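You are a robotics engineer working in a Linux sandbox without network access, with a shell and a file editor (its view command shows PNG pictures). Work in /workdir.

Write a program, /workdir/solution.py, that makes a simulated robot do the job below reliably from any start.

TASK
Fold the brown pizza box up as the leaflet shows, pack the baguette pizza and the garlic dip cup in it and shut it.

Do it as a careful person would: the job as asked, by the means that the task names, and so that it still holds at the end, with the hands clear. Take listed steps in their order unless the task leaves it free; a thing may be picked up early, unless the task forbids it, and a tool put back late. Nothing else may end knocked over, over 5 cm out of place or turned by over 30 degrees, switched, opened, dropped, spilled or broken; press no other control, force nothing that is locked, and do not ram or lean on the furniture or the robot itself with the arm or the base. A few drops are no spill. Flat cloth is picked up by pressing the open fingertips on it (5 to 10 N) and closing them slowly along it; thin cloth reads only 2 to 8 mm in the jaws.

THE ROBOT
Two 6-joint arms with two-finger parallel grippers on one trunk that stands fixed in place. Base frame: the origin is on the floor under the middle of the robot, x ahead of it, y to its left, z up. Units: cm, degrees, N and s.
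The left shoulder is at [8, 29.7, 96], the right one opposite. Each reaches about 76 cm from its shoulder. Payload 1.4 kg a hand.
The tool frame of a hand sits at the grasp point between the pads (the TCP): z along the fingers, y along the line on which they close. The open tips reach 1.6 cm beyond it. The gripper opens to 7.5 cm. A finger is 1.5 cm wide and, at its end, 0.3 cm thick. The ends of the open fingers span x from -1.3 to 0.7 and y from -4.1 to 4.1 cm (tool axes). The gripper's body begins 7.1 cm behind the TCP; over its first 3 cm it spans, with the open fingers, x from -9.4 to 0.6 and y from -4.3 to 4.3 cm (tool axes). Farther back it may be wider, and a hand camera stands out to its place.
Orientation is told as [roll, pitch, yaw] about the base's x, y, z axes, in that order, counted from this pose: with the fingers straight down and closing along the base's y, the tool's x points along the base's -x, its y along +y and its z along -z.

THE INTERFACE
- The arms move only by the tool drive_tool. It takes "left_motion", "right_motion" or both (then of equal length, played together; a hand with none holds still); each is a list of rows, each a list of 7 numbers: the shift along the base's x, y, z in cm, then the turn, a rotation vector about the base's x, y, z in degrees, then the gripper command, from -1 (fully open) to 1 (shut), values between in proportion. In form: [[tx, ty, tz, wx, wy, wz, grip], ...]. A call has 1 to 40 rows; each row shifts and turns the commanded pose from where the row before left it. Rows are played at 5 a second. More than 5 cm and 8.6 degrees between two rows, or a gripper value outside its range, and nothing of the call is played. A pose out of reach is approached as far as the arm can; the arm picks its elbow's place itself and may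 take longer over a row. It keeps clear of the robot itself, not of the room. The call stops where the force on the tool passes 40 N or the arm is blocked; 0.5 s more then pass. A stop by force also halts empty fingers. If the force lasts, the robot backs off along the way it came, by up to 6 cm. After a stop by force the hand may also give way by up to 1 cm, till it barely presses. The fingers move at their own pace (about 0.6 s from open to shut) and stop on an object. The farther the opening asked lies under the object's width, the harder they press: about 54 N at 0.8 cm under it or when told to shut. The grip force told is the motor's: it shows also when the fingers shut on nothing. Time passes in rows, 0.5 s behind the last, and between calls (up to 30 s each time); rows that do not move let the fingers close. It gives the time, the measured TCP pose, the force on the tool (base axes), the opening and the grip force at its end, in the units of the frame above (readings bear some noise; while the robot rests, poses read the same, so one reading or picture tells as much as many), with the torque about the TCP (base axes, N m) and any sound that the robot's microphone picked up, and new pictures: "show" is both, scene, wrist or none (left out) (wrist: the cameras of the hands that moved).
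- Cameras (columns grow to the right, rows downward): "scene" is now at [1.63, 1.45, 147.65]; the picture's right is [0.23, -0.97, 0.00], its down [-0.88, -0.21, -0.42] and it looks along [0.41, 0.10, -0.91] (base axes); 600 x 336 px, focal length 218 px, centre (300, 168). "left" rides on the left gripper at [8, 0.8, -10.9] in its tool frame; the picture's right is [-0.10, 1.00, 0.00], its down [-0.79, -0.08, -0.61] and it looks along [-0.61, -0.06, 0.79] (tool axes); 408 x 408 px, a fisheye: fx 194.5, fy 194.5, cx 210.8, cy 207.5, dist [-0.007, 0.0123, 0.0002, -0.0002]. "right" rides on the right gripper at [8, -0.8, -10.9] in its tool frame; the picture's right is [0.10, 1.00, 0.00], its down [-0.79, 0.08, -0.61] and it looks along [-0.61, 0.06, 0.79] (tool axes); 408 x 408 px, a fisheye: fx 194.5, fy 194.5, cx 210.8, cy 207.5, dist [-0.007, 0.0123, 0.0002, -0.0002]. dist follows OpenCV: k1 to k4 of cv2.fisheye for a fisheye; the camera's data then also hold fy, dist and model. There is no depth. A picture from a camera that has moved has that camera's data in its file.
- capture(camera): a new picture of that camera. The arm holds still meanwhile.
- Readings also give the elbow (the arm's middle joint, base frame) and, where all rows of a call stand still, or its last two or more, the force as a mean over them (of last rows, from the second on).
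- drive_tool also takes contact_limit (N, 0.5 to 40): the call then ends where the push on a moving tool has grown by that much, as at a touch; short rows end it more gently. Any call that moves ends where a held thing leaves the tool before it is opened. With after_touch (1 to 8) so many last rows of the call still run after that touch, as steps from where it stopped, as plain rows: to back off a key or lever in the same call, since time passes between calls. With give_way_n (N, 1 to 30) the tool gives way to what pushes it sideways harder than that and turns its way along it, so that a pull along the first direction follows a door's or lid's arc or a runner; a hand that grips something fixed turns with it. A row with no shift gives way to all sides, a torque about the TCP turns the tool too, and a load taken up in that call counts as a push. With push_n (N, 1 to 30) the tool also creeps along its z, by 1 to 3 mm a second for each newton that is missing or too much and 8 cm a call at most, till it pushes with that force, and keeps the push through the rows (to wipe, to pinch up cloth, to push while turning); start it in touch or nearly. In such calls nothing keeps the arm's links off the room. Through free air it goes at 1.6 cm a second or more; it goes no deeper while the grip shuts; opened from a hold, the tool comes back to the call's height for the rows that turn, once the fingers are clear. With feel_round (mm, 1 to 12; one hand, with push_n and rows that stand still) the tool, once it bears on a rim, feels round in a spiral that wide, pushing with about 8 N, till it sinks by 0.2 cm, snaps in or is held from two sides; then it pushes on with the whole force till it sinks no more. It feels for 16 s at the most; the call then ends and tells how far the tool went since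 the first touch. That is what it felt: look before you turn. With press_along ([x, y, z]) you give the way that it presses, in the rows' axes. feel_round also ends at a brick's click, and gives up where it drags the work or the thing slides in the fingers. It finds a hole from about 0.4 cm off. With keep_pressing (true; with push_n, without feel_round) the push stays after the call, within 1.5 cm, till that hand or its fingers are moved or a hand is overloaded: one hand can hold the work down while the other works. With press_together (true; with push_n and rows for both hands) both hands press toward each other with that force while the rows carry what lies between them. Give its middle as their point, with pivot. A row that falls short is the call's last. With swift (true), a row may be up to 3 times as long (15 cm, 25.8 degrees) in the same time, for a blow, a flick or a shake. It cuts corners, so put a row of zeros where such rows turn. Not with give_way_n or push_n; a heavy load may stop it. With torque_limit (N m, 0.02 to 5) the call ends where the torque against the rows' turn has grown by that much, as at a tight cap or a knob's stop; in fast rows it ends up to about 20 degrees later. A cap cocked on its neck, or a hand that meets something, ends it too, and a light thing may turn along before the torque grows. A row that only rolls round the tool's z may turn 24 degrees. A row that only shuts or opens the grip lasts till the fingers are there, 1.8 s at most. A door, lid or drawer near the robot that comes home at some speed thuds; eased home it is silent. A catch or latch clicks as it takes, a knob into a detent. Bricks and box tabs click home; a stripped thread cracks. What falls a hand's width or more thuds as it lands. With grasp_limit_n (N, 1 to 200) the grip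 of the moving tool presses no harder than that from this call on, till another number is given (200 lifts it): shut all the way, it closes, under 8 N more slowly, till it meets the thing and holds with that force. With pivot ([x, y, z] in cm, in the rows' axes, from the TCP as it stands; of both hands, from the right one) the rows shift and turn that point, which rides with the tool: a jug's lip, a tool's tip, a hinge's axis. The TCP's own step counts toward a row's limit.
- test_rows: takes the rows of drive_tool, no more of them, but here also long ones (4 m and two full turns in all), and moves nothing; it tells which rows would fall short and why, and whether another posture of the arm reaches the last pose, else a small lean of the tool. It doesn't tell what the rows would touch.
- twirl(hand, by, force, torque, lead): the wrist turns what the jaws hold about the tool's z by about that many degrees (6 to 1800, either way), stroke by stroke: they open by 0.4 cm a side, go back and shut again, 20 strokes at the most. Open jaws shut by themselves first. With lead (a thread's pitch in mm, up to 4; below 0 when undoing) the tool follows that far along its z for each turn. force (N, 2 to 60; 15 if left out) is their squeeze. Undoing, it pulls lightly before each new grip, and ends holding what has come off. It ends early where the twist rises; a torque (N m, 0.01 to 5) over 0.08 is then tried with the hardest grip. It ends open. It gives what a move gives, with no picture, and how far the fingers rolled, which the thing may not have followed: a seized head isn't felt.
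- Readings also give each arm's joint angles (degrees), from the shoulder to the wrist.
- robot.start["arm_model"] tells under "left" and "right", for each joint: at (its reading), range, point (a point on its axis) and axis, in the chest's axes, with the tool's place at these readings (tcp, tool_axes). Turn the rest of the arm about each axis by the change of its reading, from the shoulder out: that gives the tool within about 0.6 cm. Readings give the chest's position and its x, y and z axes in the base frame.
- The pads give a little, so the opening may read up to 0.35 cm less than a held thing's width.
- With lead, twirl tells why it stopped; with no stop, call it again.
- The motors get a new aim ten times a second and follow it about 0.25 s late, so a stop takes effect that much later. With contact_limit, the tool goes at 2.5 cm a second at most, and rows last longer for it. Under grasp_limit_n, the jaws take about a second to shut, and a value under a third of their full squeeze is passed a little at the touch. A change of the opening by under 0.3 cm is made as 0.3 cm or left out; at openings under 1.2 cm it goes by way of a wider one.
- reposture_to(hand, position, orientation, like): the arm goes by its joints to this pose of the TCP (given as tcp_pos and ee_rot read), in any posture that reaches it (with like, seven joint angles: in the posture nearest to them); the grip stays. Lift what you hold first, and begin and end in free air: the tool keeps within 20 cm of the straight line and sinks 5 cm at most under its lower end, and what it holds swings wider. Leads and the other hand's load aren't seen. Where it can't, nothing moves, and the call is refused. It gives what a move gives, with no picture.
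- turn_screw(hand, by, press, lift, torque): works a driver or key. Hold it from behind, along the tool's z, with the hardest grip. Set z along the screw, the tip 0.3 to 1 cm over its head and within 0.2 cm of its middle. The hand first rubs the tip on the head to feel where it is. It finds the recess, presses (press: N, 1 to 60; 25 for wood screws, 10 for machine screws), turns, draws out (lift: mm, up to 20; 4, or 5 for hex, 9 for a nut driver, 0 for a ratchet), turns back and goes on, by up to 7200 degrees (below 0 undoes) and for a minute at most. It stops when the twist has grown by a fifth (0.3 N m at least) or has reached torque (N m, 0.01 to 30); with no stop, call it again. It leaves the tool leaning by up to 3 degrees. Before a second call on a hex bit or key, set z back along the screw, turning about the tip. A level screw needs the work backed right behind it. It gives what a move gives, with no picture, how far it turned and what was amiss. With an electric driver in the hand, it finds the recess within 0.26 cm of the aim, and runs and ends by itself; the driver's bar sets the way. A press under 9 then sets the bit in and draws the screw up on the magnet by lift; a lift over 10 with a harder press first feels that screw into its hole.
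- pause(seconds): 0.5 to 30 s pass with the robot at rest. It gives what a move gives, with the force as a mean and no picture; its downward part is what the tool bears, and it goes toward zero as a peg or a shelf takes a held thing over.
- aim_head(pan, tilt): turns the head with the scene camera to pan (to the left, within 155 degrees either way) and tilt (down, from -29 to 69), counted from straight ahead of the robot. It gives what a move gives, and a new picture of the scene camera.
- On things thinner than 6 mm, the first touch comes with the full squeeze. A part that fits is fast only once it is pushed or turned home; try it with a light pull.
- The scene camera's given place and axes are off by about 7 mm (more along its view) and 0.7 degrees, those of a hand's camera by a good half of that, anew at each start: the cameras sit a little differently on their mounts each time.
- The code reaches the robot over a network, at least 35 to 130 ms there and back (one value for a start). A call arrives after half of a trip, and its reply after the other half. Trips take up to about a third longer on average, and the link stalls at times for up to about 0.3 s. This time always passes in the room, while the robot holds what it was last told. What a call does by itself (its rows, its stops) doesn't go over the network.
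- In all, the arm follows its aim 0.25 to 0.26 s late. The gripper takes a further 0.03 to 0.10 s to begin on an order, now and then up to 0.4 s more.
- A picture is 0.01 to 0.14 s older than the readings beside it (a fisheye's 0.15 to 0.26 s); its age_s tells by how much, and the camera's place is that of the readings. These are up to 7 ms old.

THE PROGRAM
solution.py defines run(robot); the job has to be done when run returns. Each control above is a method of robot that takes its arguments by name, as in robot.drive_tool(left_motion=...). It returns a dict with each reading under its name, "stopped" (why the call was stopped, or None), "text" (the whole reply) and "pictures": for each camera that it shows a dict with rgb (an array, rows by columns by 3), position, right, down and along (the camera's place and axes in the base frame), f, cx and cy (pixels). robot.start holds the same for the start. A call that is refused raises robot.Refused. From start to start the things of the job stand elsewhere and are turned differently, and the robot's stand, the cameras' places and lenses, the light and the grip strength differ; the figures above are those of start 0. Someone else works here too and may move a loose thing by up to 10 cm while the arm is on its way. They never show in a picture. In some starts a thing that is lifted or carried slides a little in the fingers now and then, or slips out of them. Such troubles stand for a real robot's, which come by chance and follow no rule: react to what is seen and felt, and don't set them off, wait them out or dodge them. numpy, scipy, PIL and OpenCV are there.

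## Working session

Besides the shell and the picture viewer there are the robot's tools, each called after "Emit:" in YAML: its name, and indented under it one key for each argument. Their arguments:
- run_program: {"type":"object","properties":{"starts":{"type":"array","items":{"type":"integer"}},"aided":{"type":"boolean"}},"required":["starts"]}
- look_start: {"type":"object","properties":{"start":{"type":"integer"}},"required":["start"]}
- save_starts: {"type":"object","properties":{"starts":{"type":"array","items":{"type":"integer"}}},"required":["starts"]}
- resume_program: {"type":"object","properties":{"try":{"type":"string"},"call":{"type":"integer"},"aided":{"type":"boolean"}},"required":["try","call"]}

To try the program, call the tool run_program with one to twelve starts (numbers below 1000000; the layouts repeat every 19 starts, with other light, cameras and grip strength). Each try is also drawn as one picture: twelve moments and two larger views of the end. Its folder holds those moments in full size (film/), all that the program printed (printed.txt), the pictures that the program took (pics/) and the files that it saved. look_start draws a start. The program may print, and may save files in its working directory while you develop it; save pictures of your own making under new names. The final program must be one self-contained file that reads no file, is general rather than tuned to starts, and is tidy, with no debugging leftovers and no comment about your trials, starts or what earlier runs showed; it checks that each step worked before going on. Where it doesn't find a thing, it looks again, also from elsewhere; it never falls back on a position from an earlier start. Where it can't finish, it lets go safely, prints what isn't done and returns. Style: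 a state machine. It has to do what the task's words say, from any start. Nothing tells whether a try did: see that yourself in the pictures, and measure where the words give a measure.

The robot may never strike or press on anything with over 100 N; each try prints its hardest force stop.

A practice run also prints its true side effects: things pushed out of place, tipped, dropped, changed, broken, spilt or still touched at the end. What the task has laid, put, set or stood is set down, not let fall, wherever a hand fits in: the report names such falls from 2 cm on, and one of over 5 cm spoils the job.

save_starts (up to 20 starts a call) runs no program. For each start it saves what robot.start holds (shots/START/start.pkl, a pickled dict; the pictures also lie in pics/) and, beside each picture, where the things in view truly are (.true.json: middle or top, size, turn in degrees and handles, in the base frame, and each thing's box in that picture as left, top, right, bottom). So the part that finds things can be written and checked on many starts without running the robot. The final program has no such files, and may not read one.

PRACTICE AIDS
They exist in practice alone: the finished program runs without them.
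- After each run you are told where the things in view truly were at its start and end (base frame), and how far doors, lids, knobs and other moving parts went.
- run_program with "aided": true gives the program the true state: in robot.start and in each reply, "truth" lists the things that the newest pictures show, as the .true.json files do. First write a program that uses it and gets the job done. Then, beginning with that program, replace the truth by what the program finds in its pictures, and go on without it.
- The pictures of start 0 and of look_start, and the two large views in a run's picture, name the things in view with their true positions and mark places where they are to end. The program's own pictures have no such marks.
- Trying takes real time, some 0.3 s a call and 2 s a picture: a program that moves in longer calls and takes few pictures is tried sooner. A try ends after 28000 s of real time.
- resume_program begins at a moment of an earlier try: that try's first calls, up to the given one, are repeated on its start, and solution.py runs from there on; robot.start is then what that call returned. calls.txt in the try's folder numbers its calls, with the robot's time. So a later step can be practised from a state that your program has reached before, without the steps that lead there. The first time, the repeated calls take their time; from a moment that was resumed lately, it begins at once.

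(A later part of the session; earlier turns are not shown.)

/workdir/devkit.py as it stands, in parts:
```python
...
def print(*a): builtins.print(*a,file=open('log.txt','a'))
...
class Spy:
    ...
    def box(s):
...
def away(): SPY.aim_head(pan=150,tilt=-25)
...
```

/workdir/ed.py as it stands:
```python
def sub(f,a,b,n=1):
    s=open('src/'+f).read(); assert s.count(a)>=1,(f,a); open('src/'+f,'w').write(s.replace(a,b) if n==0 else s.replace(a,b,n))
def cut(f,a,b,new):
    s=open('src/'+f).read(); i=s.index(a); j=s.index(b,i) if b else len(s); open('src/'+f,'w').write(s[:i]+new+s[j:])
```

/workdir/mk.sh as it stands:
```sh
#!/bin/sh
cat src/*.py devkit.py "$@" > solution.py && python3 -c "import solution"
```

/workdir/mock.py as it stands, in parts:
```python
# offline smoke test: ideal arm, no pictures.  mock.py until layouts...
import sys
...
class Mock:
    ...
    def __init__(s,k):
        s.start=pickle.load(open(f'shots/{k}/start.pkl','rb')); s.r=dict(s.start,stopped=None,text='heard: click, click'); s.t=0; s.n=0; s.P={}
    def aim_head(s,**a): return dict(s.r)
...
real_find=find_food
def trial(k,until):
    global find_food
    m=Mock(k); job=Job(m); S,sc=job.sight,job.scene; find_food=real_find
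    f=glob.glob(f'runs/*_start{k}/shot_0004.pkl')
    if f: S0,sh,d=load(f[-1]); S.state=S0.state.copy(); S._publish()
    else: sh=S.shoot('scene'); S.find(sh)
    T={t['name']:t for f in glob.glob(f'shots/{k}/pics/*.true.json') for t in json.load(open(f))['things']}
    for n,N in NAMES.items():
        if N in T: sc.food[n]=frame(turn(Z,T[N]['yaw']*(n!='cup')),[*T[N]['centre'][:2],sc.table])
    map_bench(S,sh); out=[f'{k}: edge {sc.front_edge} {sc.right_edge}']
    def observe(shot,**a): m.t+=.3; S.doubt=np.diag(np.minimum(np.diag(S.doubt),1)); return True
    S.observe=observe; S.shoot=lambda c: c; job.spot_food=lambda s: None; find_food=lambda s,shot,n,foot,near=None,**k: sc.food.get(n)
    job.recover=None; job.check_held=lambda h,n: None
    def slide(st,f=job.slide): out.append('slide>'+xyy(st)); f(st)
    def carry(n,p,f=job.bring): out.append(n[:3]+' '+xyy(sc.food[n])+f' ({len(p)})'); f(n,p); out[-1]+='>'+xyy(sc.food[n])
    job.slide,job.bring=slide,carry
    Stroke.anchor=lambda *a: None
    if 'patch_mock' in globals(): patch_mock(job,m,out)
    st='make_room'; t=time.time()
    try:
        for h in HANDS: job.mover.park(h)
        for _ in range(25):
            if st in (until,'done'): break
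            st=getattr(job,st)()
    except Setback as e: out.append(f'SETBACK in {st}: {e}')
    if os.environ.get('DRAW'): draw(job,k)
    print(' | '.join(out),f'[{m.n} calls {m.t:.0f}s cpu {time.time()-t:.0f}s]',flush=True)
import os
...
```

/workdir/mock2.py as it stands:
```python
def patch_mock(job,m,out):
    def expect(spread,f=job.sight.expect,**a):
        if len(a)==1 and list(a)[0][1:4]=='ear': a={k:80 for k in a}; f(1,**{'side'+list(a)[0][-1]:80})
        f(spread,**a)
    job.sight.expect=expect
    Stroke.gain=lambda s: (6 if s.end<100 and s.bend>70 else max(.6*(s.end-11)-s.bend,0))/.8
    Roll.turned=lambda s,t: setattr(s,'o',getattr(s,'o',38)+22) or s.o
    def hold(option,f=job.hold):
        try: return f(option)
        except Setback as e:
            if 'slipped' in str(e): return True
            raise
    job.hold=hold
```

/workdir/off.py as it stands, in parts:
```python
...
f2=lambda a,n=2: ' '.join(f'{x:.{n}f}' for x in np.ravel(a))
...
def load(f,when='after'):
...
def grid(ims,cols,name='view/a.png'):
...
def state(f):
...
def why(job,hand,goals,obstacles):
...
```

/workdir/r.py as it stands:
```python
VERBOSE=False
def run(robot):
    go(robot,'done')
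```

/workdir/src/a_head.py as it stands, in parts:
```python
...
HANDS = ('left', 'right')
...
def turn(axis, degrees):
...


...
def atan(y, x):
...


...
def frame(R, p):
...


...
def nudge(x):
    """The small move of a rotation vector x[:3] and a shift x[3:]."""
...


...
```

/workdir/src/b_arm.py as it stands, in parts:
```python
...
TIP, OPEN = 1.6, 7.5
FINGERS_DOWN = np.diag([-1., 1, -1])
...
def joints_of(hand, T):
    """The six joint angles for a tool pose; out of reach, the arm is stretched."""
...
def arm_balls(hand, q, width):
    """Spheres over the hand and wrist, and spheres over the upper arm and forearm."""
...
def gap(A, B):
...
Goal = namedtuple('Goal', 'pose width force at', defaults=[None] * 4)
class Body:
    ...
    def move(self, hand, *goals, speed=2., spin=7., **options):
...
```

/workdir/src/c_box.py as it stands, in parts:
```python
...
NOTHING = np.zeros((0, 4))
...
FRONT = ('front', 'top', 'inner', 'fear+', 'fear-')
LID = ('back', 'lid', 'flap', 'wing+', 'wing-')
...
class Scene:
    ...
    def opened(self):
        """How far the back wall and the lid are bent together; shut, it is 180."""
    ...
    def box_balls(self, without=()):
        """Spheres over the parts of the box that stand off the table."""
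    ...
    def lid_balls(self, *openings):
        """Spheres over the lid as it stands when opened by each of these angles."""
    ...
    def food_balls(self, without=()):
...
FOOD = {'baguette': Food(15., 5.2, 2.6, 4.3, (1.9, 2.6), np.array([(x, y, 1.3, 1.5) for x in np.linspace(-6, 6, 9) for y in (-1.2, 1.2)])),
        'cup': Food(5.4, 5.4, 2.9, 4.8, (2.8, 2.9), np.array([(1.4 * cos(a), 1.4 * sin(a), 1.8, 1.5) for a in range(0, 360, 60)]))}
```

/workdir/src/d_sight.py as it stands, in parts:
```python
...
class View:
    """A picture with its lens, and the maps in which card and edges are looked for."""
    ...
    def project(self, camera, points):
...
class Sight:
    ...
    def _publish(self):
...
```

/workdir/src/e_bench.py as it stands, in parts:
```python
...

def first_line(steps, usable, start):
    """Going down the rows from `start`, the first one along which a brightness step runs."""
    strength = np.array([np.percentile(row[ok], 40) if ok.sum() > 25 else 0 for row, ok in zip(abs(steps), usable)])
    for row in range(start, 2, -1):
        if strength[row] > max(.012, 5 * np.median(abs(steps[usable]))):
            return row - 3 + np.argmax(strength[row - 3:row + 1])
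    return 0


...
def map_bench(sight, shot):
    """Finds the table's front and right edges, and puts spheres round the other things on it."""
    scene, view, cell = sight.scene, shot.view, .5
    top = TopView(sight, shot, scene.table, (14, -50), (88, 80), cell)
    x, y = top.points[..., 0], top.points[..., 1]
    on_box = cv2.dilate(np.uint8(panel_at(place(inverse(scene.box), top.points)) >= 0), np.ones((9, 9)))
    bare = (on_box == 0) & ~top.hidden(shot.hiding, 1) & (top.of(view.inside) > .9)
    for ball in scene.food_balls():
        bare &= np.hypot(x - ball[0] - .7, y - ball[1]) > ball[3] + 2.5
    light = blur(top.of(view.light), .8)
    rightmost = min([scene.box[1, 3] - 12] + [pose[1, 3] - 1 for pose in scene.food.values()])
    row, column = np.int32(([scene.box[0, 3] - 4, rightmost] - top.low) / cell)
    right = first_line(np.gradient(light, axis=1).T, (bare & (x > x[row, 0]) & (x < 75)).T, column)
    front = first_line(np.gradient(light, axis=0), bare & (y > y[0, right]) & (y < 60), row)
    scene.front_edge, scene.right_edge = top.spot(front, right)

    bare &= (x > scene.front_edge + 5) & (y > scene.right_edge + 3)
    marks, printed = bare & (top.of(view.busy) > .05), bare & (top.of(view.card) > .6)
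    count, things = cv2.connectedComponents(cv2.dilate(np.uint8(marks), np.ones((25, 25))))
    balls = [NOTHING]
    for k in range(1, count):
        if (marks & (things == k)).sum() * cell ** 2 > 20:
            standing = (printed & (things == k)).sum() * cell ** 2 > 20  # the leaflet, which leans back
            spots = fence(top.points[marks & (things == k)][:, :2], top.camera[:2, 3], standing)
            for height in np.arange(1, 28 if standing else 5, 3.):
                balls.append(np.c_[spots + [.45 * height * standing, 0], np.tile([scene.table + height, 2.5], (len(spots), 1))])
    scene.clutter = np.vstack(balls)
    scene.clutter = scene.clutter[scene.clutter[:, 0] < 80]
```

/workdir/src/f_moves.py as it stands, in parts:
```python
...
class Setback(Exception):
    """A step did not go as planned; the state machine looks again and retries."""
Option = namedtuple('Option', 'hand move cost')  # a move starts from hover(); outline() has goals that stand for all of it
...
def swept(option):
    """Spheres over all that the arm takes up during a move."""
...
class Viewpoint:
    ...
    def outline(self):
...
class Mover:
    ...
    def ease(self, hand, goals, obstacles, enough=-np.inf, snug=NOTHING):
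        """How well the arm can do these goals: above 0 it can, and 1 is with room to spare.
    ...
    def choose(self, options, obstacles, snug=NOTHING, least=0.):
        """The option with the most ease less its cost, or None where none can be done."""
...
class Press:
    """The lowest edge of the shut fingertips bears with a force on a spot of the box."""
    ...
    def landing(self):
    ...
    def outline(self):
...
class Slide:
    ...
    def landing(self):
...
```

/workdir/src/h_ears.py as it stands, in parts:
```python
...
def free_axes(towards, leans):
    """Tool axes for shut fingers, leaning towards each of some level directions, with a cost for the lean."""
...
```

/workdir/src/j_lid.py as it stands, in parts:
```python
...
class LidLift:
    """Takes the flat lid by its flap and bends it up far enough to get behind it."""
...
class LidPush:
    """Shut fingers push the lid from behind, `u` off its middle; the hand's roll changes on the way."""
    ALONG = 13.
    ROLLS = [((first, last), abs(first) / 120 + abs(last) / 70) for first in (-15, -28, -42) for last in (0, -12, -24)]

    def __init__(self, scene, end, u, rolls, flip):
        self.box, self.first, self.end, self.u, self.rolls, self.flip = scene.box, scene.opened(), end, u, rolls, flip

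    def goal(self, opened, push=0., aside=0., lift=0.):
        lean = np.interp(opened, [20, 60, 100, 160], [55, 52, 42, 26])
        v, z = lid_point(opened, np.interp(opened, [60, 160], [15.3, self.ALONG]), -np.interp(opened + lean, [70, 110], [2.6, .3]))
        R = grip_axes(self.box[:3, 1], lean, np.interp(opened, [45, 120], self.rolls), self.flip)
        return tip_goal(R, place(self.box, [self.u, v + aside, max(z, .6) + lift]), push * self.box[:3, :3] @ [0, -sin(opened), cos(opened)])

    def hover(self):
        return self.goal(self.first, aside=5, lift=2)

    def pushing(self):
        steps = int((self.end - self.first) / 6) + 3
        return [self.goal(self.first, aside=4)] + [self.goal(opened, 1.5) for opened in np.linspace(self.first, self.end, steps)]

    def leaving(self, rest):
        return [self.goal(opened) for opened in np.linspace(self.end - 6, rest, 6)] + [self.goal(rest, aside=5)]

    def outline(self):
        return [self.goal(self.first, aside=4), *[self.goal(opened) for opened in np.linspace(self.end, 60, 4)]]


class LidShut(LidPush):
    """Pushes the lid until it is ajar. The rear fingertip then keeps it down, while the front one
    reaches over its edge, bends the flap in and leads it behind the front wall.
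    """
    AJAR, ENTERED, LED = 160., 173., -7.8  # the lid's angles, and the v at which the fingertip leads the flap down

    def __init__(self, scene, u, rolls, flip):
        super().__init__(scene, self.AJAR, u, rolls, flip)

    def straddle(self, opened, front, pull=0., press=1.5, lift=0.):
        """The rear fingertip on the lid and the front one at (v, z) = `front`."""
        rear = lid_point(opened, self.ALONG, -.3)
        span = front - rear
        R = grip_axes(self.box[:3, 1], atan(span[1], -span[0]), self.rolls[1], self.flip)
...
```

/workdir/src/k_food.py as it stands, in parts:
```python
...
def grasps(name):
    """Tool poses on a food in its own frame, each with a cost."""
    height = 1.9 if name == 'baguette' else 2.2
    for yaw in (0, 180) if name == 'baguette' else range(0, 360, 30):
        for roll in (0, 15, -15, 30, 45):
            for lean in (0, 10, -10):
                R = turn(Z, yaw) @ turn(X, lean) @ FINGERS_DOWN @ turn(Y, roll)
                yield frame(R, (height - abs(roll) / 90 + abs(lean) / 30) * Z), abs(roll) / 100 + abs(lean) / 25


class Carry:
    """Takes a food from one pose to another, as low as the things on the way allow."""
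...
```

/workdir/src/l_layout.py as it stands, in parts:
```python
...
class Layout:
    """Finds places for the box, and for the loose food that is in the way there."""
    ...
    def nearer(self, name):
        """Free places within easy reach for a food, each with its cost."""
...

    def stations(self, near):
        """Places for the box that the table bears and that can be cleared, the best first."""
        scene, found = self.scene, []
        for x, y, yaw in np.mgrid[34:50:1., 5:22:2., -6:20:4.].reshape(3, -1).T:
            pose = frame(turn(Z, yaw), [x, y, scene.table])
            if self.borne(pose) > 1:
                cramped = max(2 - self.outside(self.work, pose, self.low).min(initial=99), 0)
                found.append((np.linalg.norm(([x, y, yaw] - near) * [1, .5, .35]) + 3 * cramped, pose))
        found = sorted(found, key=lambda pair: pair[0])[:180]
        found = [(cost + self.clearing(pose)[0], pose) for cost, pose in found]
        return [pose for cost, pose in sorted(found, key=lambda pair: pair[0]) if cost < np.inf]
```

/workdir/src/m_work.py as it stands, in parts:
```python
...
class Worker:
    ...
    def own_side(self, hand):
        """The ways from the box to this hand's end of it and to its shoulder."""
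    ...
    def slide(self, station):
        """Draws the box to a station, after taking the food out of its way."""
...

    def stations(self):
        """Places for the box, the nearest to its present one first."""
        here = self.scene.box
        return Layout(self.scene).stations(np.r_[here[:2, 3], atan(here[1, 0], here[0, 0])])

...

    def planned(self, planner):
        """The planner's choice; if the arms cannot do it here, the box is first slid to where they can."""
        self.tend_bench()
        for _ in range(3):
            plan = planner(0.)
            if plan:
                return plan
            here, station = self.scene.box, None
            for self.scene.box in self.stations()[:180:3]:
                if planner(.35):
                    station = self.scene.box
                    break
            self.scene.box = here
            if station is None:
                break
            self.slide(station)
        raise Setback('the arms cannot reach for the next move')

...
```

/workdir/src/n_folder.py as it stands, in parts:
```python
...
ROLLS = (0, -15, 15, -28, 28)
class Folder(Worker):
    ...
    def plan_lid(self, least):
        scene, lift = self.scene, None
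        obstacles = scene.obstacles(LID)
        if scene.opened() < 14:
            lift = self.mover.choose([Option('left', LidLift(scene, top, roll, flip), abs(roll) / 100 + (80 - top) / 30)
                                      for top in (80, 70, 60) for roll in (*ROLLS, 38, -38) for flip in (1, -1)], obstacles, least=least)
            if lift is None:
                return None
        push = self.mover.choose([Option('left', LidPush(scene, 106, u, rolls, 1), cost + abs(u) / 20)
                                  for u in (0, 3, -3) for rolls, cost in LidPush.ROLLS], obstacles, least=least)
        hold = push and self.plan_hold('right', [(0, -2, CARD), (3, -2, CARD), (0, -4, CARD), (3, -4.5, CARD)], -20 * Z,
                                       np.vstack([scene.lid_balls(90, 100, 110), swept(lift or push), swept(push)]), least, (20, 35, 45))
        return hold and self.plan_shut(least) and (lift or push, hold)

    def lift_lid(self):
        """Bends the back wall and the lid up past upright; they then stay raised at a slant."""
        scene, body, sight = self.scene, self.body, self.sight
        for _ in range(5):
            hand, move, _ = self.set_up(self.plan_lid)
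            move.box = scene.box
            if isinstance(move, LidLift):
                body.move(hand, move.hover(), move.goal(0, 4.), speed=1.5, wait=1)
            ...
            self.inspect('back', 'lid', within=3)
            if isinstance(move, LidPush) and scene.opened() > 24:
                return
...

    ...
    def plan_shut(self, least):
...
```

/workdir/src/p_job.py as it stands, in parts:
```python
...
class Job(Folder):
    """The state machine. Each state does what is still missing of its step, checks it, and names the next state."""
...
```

```bash
cd /workdir && python3 - <<'EOF'
s=open('mock.py').read()
s=s.replace("    except Setback as e: out.append(f'SETBACK in {st}: {e}')\n","    except Setback as e:\n        out.append(f'SETBACK in {st}: {e}'); pickle.dump((vars(sc),S.state),open(f'/tmp/fail{k}.pkl','wb'))\n")
open('mock.py','w').write(s)
open('off.py','a').write('''def failed(k):
    job=Job(R); v,x=pickle.load(open(f'/tmp/fail{k}.pkl','rb')); job.sight.state=x; job.sight._publish(); vars(job.scene).update(v); return job
''')
EOF
export OMP_NUM_THREADS=1 OPENBLAS_NUM_THREADS=1; (python3 mock.py done 1 5 11 8 > /tmp/m0 2>&1 & DRAW=1 python3 mock.py done 10 16 18 12 > /tmp/m1 2>&1; wait); cat > t.py <<'EOF'
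exec(open('off.py').read())
for k,name in ((1,'cup'),(5,'cup'),(11,'cup'),(16,'cup'),(10,'baguette'),(18,'baguette')):
    job=failed(k); sc=job.scene; start=sc.food[name]; snug=np.vstack([sc.box_balls(),sc.food_balls([name])])
    ok=[(h,g) for h in HANDS for g,c in grasps(name) if job.mover.ease(h,[Goal(start@g,OPEN)],sc.clutter,0,snug)>0]
    ok2=[(h,g) for h in HANDS for g,c in grasps(name) if job.mover.ease(h,[Goal(start@g,OPEN)],NOTHING,0,snug)>0]
    near=Layout(sc).nearer(name)
    print(k,name,f2(start[:2,3],0),len(ok),len(ok2),'nearer',len(near),'clutter',f2(sc.clutter[np.argsort(np.linalg.norm(sc.clutter[:,:3]-start[:3,3],axis=1))[0]],0))
    for h,g in (ok or ok2)[:3]:
        c=Carry(name,start,near[0][0] if near else start,g); print('   ',h,f2((start@g)[:3,2],1),why(job,h,c.outline(),sc.clutter))
EOF
python3 t.py
```

```text
1 cup 67 -15 0 0 nearer 321 clutter 67 -11 76 2
5 cup 64 -5 0 0 nearer 285 clutter 69 5 76 2
11 cup 65 -0 0 0 nearer 428 clutter 67 7 75 2
16 cup 52 -1 0 40 nearer 182 clutter 53 -0 76 2
    left 0.3 -0.2 -1.0 [L19 b0 o-4.0 t5.8] [L60 b0 o3.3 t5.9] [L10 b0 o-3.3 t10.8] [L49 b0 o5.6 t11.9] [L41 b0 o0.9 t11.5]
    left 0.3 -0.0 -1.0 [L25 b0 o-3.1 t5.8] [L48 b0 o3.7 t5.9] [L18 b0 o-2.6 t10.8] [L47 b0 o5.8 t11.9] [L41 b0 o1.8 t11.5]
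    left 0.2 -0.1 -1.0 [L22 b0 o-3.7 t6.0] [L21 b0 o3.7 t6.1] [L15 b0 o-2.9 t11.0] [L21 b0 o6.1 t12.1] [L25 b0 o1.9 t11.7]
10 baguette 28 -18 0 10 nearer 486 clutter 28 -19 76 2
    left -0.0 -0.2 -1.0 [L15 b0 o-2.4 t5.7] [L-9 b0 o3.9 t5.8] [L5 b0 o0.7 t10.7] [L-9 b0 o5.7 t11.5] [L-9 b0 o1.8 t11.4]
    right 0.0 0.0 -1.0 [L46 b0 o-2.7 t6.3] [L41 b0 o3.1 t6.3] [L49 b0 o0.1 t11.3] [L31 b0 o4.9 t12.3] [L42 b0 o1.0 t11.8]
    right 0.0 0.2 -1.0 [L40 b0 o-2.5 t5.7] [L47 b0 o2.5 t5.8] [L44 b0 o-0.2 t10.7] [L37 b0 o4.7 t11.8] [L49 b0 o0.8 t11.4]
18 baguette 61 -16 0 0 nearer 577 clutter 79 -2 75 2
```

```bash
cd /workdir && cat > t.py <<'EOF'
exec(open('off.py').read())
ims=[]
for k in (1,5,11,16,10,18):
    job=failed(k); sc=job.scene; S=job.sight
    st=pickle.load(open(f'shots/{k}/start.pkl','rb')); v=View('scene',st['pictures']['scene']); im=st['pictures']['scene']['rgb'].copy()
    im=cv2.resize(im,None,fx=2,fy=2,interpolation=cv2.INTER_CUBIC)
    cam=v.given@nudge(S.state[68:74])
    for p in v.project(cam,sc.clutter[sc.clutter[:,2]<sc.table+2][:,:3]): cv2.circle(im,tuple(np.int32(p*2)),2,(255,0,0),-1)
    cv2.putText(im,str(k),(400,60),0,1,(255,0,0),2)
    ims.append(im[20:480,380:1000])
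grid(ims,3)
EOF
python3 t.py
```

```text
(no output)
```

View /workdir/view/a.png

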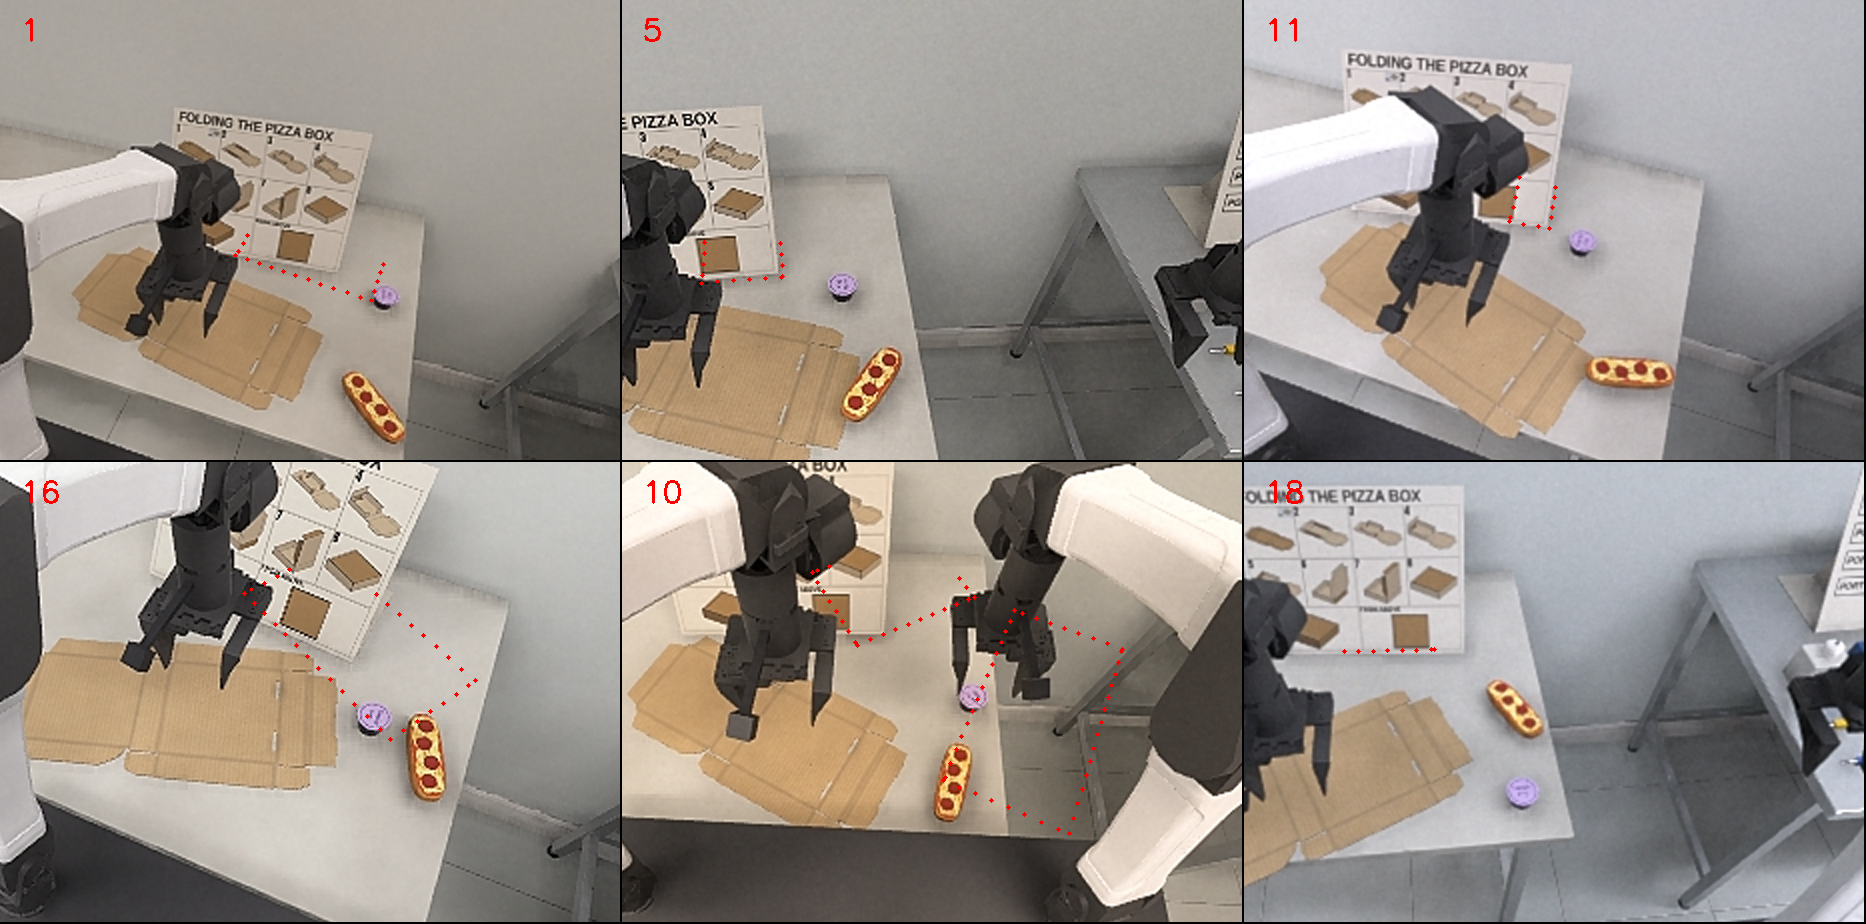

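```bash
cd /workdir && cat > t.py <<'EOF'
exec(open('off.py').read())
for k,name in ((1,'cup'),(5,'cup'),(11,'cup'),(18,'baguette')):
    job=failed(k); sc=job.scene; start=sc.food[name]; print(k,name,f2(start[:2,3],0),atan(start[1,0],start[0,0]))
    for roll in (-50,-40,-30,-15,15,30,45):
      for lean in ((0,) if name=='cup' else (0,10,-10,20,-20)):
        best=max((job.mover.ease(h,[Goal(start@frame(turn(Z,yaw)@turn(X,lean)@FINGERS_DOWN@turn(Y,roll),(2.2-abs(roll)/90)*Z),OPEN)],NOTHING),h,yaw) for h in HANDS for yaw in (range(0,360,30) if name=='cup' else (0,180)))
        g=Goal(start@frame(turn(Z,best[2])@turn(X,lean)@FINGERS_DOWN@turn(Y,roll),(2.2-abs(roll)/90)*Z),OPEN)
        if best[0]>-.6: print('  ',roll,lean,f'{best[0]:.1f}',best[1:],why(job,best[1],[g],sc.clutter),f2(joints_of(best[1],g.pose),0))
job=failed(8); sc=job.scene; print(f2(sc.box[:2,3]),sc.angles,{n:f2(p[:2,3]) for n,p in sc.food.items()},sc.front_edge,len(job.stations()))
obstacles=sc.obstacles(LID)
print(job.mover.choose([Option('left', LidLift(sc, top, roll, flip), abs(roll) / 100 + (80 - top) / 30) for top in (80, 70, 60) for roll in (*ROLLS, 38, -38) for flip in (1, -1)], obstacles), job.plan_shut(0.))
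EOF
python3 t.py
```

```text
1 cup 67 -15 0.0
   -50 0 0.1 ('right', 0) [L47 b0 o-2.1 t0.4] 16 64 70 -2 -13 11
   -40 0 1.0 ('right', 30) [L26 b0 o-0.6 t3.1] 12 71 49 22 12 -14
5 cup 64 -5 0.0
   -50 0 0.1 ('left', 330) [L17 b0 o3.8 t0.4] -31 78 40 12 1 -1
   -40 0 1.0 ('right', 30) [L23 b0 o5.7 t3.1] 23 72 46 22 5 -6
11 cup 65 -0 0.0
   -50 0 0.1 ('right', 30) [L29 b0 o1.4 t0.4] 26 73 52 5 3 -2
18 baguette 61 -16 -153.0
   -50 0 0.1 ('right', 180) [L70 b0 o18.2 t0.4] 11 54 93 -15 12 -10
   -50 10 0.1 ('right', 180) [L67 b0 o18.2 t0.4] 9 55 90 -13 20 -5
   -50 -10 0.1 ('right', 180) [L68 b0 o18.1 t0.4] 14 53 95 -19 3 -16
   -50 20 0.1 ('right', 180) [L59 b0 o18.3 t0.4] 6 57 87 -11 29 1
   -50 -20 0.1 ('right', 180) [L64 b0 o18.1 t0.4] 17 53 97 -23 -5 -22
   -40 0 1.0 ('right', 180) [L57 b0 o18.0 t3.1] 12 56 80 5 9 -11
   -40 10 1.0 ('right', 180) [L53 b0 o18.1 t3.0] 9 58 76 8 19 -8
   -40 -10 1.0 ('right', 180) [L61 b0 o17.9 t3.0] 15 55 83 0 -0 -15
   -40 20 1.0 ('right', 180) [L49 b0 o18.1 t2.9] 7 61 72 12 28 -4
   -40 -20 1.0 ('right', 180) [L63 b0 o17.7 t2.9] 18 55 86 -4 -9 -20
   -30 0 1.0 ('right', 180) [L40 b0 o16.6 t5.6] 13 63 62 26 7 -12
   -30 10 1.0 ('right', 180) [L34 b0 o16.8 t4.9] 10 66 57 31 17 -10
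   -30 -10 1.0 ('right', 180) [L44 b0 o16.3 t4.9] 16 61 67 21 -3 -14
   -30 20 1.0 ('right', 180) [L26 b0 o17.1 t3.9] 7 70 49 36 27 -9
   -30 -20 1.0 ('right', 180) [L48 b0 o16.0 t3.9] 19 60 70 16 -13 -17
39.79 15.00 {'front': np.float64(89.4), 'top': np.float64(86.0), 'inner': np.float64(93.0), 'back': np.float64(0.07009613929883264), 'lid': np.float64(0.053480652417170434), 'flap': np.float64(66.6), 'side+': np.float64(89.0), 'fear+': np.float64(89.5), 'bear+': np.float64(80.0), 'wing+': np.float64(88.07586206896552), 'side-': np.float64(89.0), 'fear-': np.float64(89.5), 'bear-': np.float64(80.0), 'wing-': np.float64(88.07586206896552)} {'baguette': '56.20 -26.10', 'cup': '60.80 -9.10'} 24.0 180
Option(hand='left', move=<__main__.LidLift object at 0x7ffad5678b90>, cost=0.15) None
```

```bash
cd /workdir && cat > t.py <<'EOF'
exec(open('ed.py').read())
sub('k_food.py','for roll in (0, 15, -15, 30, 45):','for roll in (0, 15, -15, 30, -30, -38, -45):')
exec(open('off.py').read())
job=failed(8); sc=job.scene; print(sc.table); sc.clutter=NOTHING
def best(options,obst):
    r=[(job.mover.ease(o.hand,o.move.outline(),obst),i) for i,o in enumerate(options)]
    if not r: return -9,None
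    e,i=max(r); return e,options[i]
for x,y,yaw in ((40,15,2),(40,9,2),(40,5,2),(36,9,2),(44,9,2),(44,15,2),(40,9,-6),(40,9,12),(40,15,12),(36,15,2)):
    sc.box=frame(turn(Z,yaw),[x,y,sc.table]); out=f'{x} {y} {yaw}: '
    e,o=best([Option('left', LidLift(sc, top, roll, flip),0) for top in (70, 60) for roll in (*ROLLS, 38, -38) for flip in (1, -1)],sc.obstacles(LID)); out+=f'lift {e:.1f} '
    for u in (3.5,-3.5):
        e,o=best([Option('left', LidShut(sc, u, rolls, 1), cost) for rolls, cost in LidPush.ROLLS],NOTHING)
        avoid=np.vstack([sc.lid_balls(130, 145, 160), swept(o)])
        ps=[Press(sc.box,R,(-2.1*u,-9,4.65),-12*Z) for R,c in free_axes(job.own_side('right'),(40,50,58))]
        ps=[p for p in ps if gap(np.vstack(arm_balls('right', joints_of('right', p.landing()[-1].pose), 0)), avoid)>.8]
        e2,h=best([Option('right',p,0) for p in ps],sc.obstacles(FRONT))
        out+=f'| u{u} shut {e:.1f} {o.move.rolls} hold {e2:.1f} n{len(ps)} '
    print(out)
    if y==15 and x==40 and yaw==2: print(why(job,'left',o.move.outline(),NOTHING), h and why(job,'right',h.move.outline(),sc.obstacles(FRONT)))
EOF
python3 t.py
```

```text
73.37477933469289
40 15 2: lift 1.0 | u3.5 shut 0.8 (-28, -24) hold 0.8 n24 | u-3.5 shut 0.8 (-28, -24) hold 0.8 n10 
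[L25 b0 o99.0 t1.6] [L39 b0 o99.0 t13.6] [L41 b0 o99.0 t18.1] [L43 b0 o99.0 t18.1] [L31 b0 o99.0 t17.9] [L58 b0 o99.0 t14.8] [L46 b2 o99.0 t9.5] [L48 b4 o99.0 t10.1] [L23 b0 o7.2 t14.8] [L29 b7 o1.5 t8.8]
40 9 2: lift 1.0 | u3.5 shut 1.0 (-15, -24) hold 0.8 n20 | u-3.5 shut 1.0 (-15, -24) hold 0.8 n9 
40 5 2: lift 1.0 | u3.5 shut 1.0 (-15, -24) hold 0.8 n20 | u-3.5 shut 1.0 (-15, -24) hold 1.0 n10 
36 9 2: lift 1.0 | u3.5 shut 1.0 (-15, -24) hold 0.8 n19 | u-3.5 shut 0.3 (-15, -12) hold -9.0 n0 
44 9 2: lift 1.0 | u3.5 shut 1.0 (-15, -24) hold 0.8 n21 | u-3.5 shut 1.0 (-15, -24) hold 0.8 n9 
44 15 2: lift 1.0 | u3.5 shut 0.8 (-28, -24) hold 0.8 n21 | u-3.5 shut 0.8 (-28, -24) hold 0.7 n9 
40 9 -6: lift 1.0 | u3.5 shut 0.8 (-28, -24) hold 0.9 n22 | u-3.5 shut 0.8 (-28, -24) hold 0.9 n10 
40 9 12: lift 0.6 | u3.5 shut 1.0 (-15, -24) hold 0.9 n18 | u-3.5 shut -1.7 (-42, -24) hold 0.9 n5 
40 15 12: lift 1.0 | u3.5 shut 1.0 (-15, -24) hold 0.9 n19 | u-3.5 shut -1.7 (-42, -24) hold 0.9 n5 
36 15 2: lift 1.0 | u3.5 shut 0.8 (-28, -24) hold 0.3 n22 | u-3.5 shut 0.3 (-15, -12) hold -3.8 n2 
```

```bash
cd /workdir && python3 - <<'EOF'
s=open('mock.py').read()
s=s.replace("    map_bench(S,sh);","    for n in FOOD:\n        p=real_find(S,sh,n,sc.table)\n        if p is not None: sc.food[n]=p\n    map_bench(S,sh);")
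open('mock.py','w').write(s)
EOF
export OMP_NUM_THREADS=1 OPENBLAS_NUM_THREADS=1; (python3 mock.py done 1 5 11 18 16 > /tmp/m0 2>&1 & DRAW=1 python3 mock.py done 8 10 12 > /tmp/m1 2>&1; wait); cut -c1-400 /tmp/m0 /tmp/m1
```

```text
1: edge 31.5 -20.5 | slide>41 15 2 | bag 42 -14 46 (82)>42 -17 0 | bag 42 -17 0 (16)>40 16 50 | cup 68 -13 0 (1)>46 12 5 [325 calls 1140s cpu 22s]
5: edge 30.5 -18.0 | slide>40 15 2 | bag 44 -9 141 (17)>56 -13 180 | bag 56 -13 180 (16)>39 16 -130 | cup 65 -6 0 (1)>45 12 35 [326 calls 1135s cpu 22s]
11: edge 24.0 -22.5 | slide>40 15 2 | bag 39 -14 106 (360)>38 -18 180 | bag 38 -18 180 (16)>39 16 -130 | cup 64 -0 0 (1)>45 12 5 [326 calls 1145s cpu 24s]
18: edge 34.5 -22.5 | slide>43 17 -2 | slide>44 11 -6 | bag 60 -16 26 (16)>43 12 38 | cup 42 -15 0 (1)>48 7 -7 [324 calls 1163s cpu 23s]
16: edge 20.0 -17.0 | slide>40 15 2 | cup 53 -1 0 (29)>28 -10 0 | bag 49 -10 20 (179)>56 -8 30 | bag 56 -8 30 (16)>39 16 44 | cup 28 -10 0 (1)>44 11 -1 [336 calls 1204s cpu 23s]
8: edge 24.0 -31.0 | slide>40 15 2 | SETBACK in raise_back: the arms cannot reach for the next move [261 calls 930s cpu 18s]
10: edge 20.0 -50.0 | slide>40 15 2 | bag 29 -17 166 (16) | SETBACK in pack: no way to carry the baguette [282 calls 983s cpu 18s]
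12: edge 35.0 -16.5 | slide>44 15 2 | bag 47 -7 20 (73)>61 -10 30 | bag 61 -10 30 (16)>43 16 50 | cup 66 3 0 (1)>49 12 65 [322 calls 1150s cpu 22s]
```

View /workdir/view/a.png

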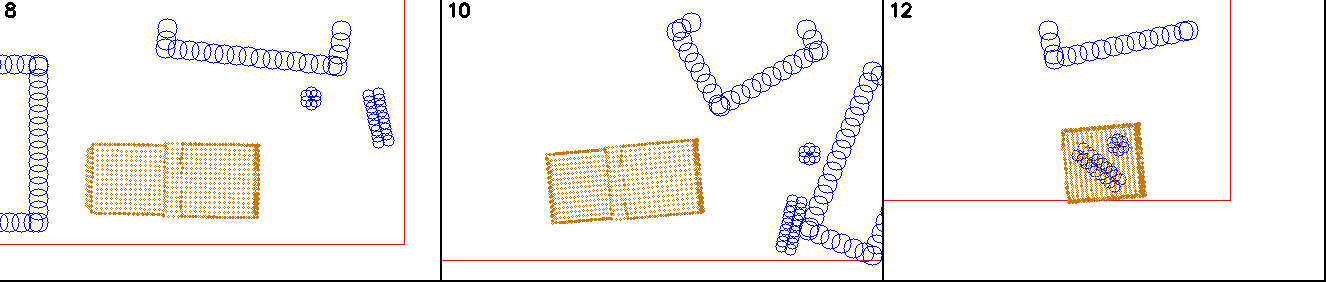

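```bash
cd /workdir && cat > t.py <<'EOF'
exec(open('ed.py').read())
sub('e_bench.py','''def first_line(steps, usable, start):
    """Going down the rows from `start`, the first one along which a brightness step runs."""''','''def first_line(steps, usable, start, default):
    """Going down the rows from `start`, the first one along which a brightness step runs."""''')
sub('e_bench.py','''row + 1])
    return 0
''','''row + 1])
    return max(default, 0)
''')
sub('e_bench.py','.T, column)','.T, column, column - 4)')
sub('e_bench.py','(y < 60), row)','(y < 60), row, row - 14)')
sub('e_bench.py','''            standing = (printed & (things == k)).sum() * cell ** 2 > 20  # the leaflet, which leans back
''','''            # The leaflet has brown drawings, stands at the back and leans away.
            standing = (printed & (things == k)).sum() * cell ** 2 > 20 and np.percentile(x[marks & (things == k)], 10) > 48
''')
sub('e_bench.py','> ball[3] + 2.5','> ball[3] + 3.2')
exec(open('off.py').read())
job=failed(8); c=job.scene.clutter; print(c[c[:,1]>50][:,2].max())
EOF
python3 t.py; export OMP_NUM_THREADS=1 OPENBLAS_NUM_THREADS=1; (python3 mock.py done 8 > /tmp/m0 2>&1 &  python3 mock.py done 10 > /tmp/m1 2>&1; wait); cut -c1-400 /tmp/m0 /tmp/m1; ./mk.sh r.py
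```

```text
77.37477933469289
8: edge 24.0 -31.0 | slide>40 15 2 | SETBACK in raise_back: the arms cannot reach for the next move [261 calls 930s cpu 20s]
10: edge 20.0 -25.0 | slide>40 15 2 | bag 29 -17 166 (16)>39 14 140 | cup 46 -22 0 (1)>44 20 5 [317 calls 1116s cpu 21s]
```

```bash
cd /workdir && cat > t.py <<'EOF'
exec(open('off.py').read())
job=failed(8); sc=job.scene
st=job.stations()[:180:3]; print(' '.join(f2([p[0,3],p[1,3],atan(p[1,0],p[0,0])],0).replace(' ',',') for p in st))
def best(options,obst):
    r=[(job.mover.ease(o.hand,o.move.outline(),obst),i) for i,o in enumerate(options)]
    if not r: return -9,None
    e,i=max(r); return e,options[i]
for x,y,yaw in ((40,15,2),(40,11,2),(40,9,2),(40,7,2)):
    sc.box=frame(turn(Z,yaw),[x,y,sc.table]); out=f'{x} {y} {yaw}: '
    e,o=best([Option('left', LidLift(sc, top, roll, flip),0) for top in (70, 60) for roll in (*ROLLS, 38, -38) for flip in (1, -1)],sc.obstacles(LID)); out+=f'lift {e:.1f} '
    e,o=best([Option('left', LidPush(sc, 106, u, rolls, 1),0) for u in (0,3,-3) for rolls, cost in LidPush.ROLLS],sc.obstacles(LID)); out+=f'push {e:.1f} '
    e,o=best([Option('left', LidShut(sc, 3.5, rolls, 1), cost) for rolls, cost in LidPush.ROLLS],sc.clutter); out+=f'shut {e:.1f} '
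    print(out,bool(job.plan_lid(0.)),bool(job.plan_lid(.35)),why(job,'left',o.move.outline()[:2],sc.clutter))
EOF
python3 t.py
```

```text
40,15,-2 40,13,-2 39,15,2 40,13,2 41,13,-2 39,17,2 41,13,2 40,13,-6 40,19,-2 38,17,-2 39,17,-6 42,15,-2 38,13,2 41,17,-6 39,11,2 42,13,-2 38,15,-6 39,15,6 40,13,6 40,19,-6 38,11,-2 39,13,6 39,19,-6 38,11,2 41,17,6 37,15,2 42,13,-6 42,19,-2 38,15,6 37,13,2 42,19,2 40,9,2 38,17,6 43,15,-2 39,11,6 39,21,2 43,15,2 41,11,6 41,21,2 42,13,6 37,19,-2 40,9,-6 43,13,2 37,11,2 38,19,6 43,15,-6 42,9,-2 43,17,-6 36,15,-2 37,11,-6 42,11,6 42,21,2 43,11,2 36,15,2 39,9,6 40,7,-2 39,13,10 36,13,2 37,9,-2 40,7,2
40 15 2: lift 1.0 push -1.8 shut -2.0  False False [L23 b0 o-2.6 t0.8] [L55 b0 o25.3 t13.6]
40 11 2: lift 1.0 push -0.0 shut 0.0  False False [L23 b0 o0.3 t0.8] [L58 b0 o24.9 t13.6]
40 9 2: lift 1.0 push 0.3 shut 0.3  True False [L24 b0 o1.1 t0.8] [L60 b0 o24.7 t13.6]
40 7 2: lift 1.0 push 0.3 shut 0.3  True False [L24 b0 o2.0 t0.8] [L63 b0 o24.5 t13.6]
```

```bash
cd /workdir && cat > t.py <<'EOF'
exec(open('ed.py').read())
sub('j_lid.py','    ALONG = 13.\n','    ALONG, LOWEST = 13., 14.  # where it is pushed, and the least angle at which the fingers get behind it\n')
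sub('j_lid.py','''        self.box, self.first, self.end, self.u, self.rolls, self.flip = scene.box, scene.opened(), end, u, rolls, flip
''','''        self.box, self.end, self.u, self.rolls, self.flip = scene.box, end, u, rolls, flip
        self.first = max(scene.opened(), self.LOWEST)
''')
sub('j_lid.py','''    AJAR, ENTERED, LED = 160., 173., -7.8  # the lid's angles, and the v at which the fingertip leads the flap down
''','''    LOWEST, AJAR, ENTERED = 24., 160., 173.
    LED = -7.8  # the v at which the fingertip leads the flap down
''')
sub('n_folder.py','scene.opened() < 14','scene.opened() < LidPush.LOWEST')
sub('n_folder.py','scene.opened() > 24','scene.opened() > LidShut.LOWEST')
sub('l_layout.py','def stations(self, near):','def stations(self, near, count=180):')
sub('l_layout.py','[:180]','[:count]')
sub('m_work.py','def stations(self):','def stations(self, count=180):')
sub('m_work.py','atan(here[1, 0], here[0, 0])])','atan(here[1, 0], here[0, 0])], count)')
cut('m_work.py','            here, station = self.scene.box, None','        raise Setback(\'the arms cannot reach for','''            station = self.station_for(planner, .35, 180)
            station = self.station_for(planner, .05, 600) if station is None else station
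            if station is None:
                break
            self.slide(station)
''')
sub('m_work.py','    def planned(self, planner):','''    def station_for(self, planner, least, count):
        """One of the `count` nearest places at which the planner finds a move with that ease."""
        here = self.scene.box
        try:
            for self.scene.box in self.stations(count)[::count // 60]:
                if planner(least):
                    return self.scene.box
            return None
        finally:
            self.scene.box = here

    def planned(self, planner):''')
EOF
python3 t.py; python3 mock.py done 8 | cut -c1-400; ./mk.sh r.py
```

```text
8: edge 24.0 -31.0 | slide>40 15 2 | slide>39 11 2 | bag 55 -25 12 (16)>38 12 50 | cup 60 -8 0 (1)>44 8 -25 [321 calls 1144s cpu 12s]
```

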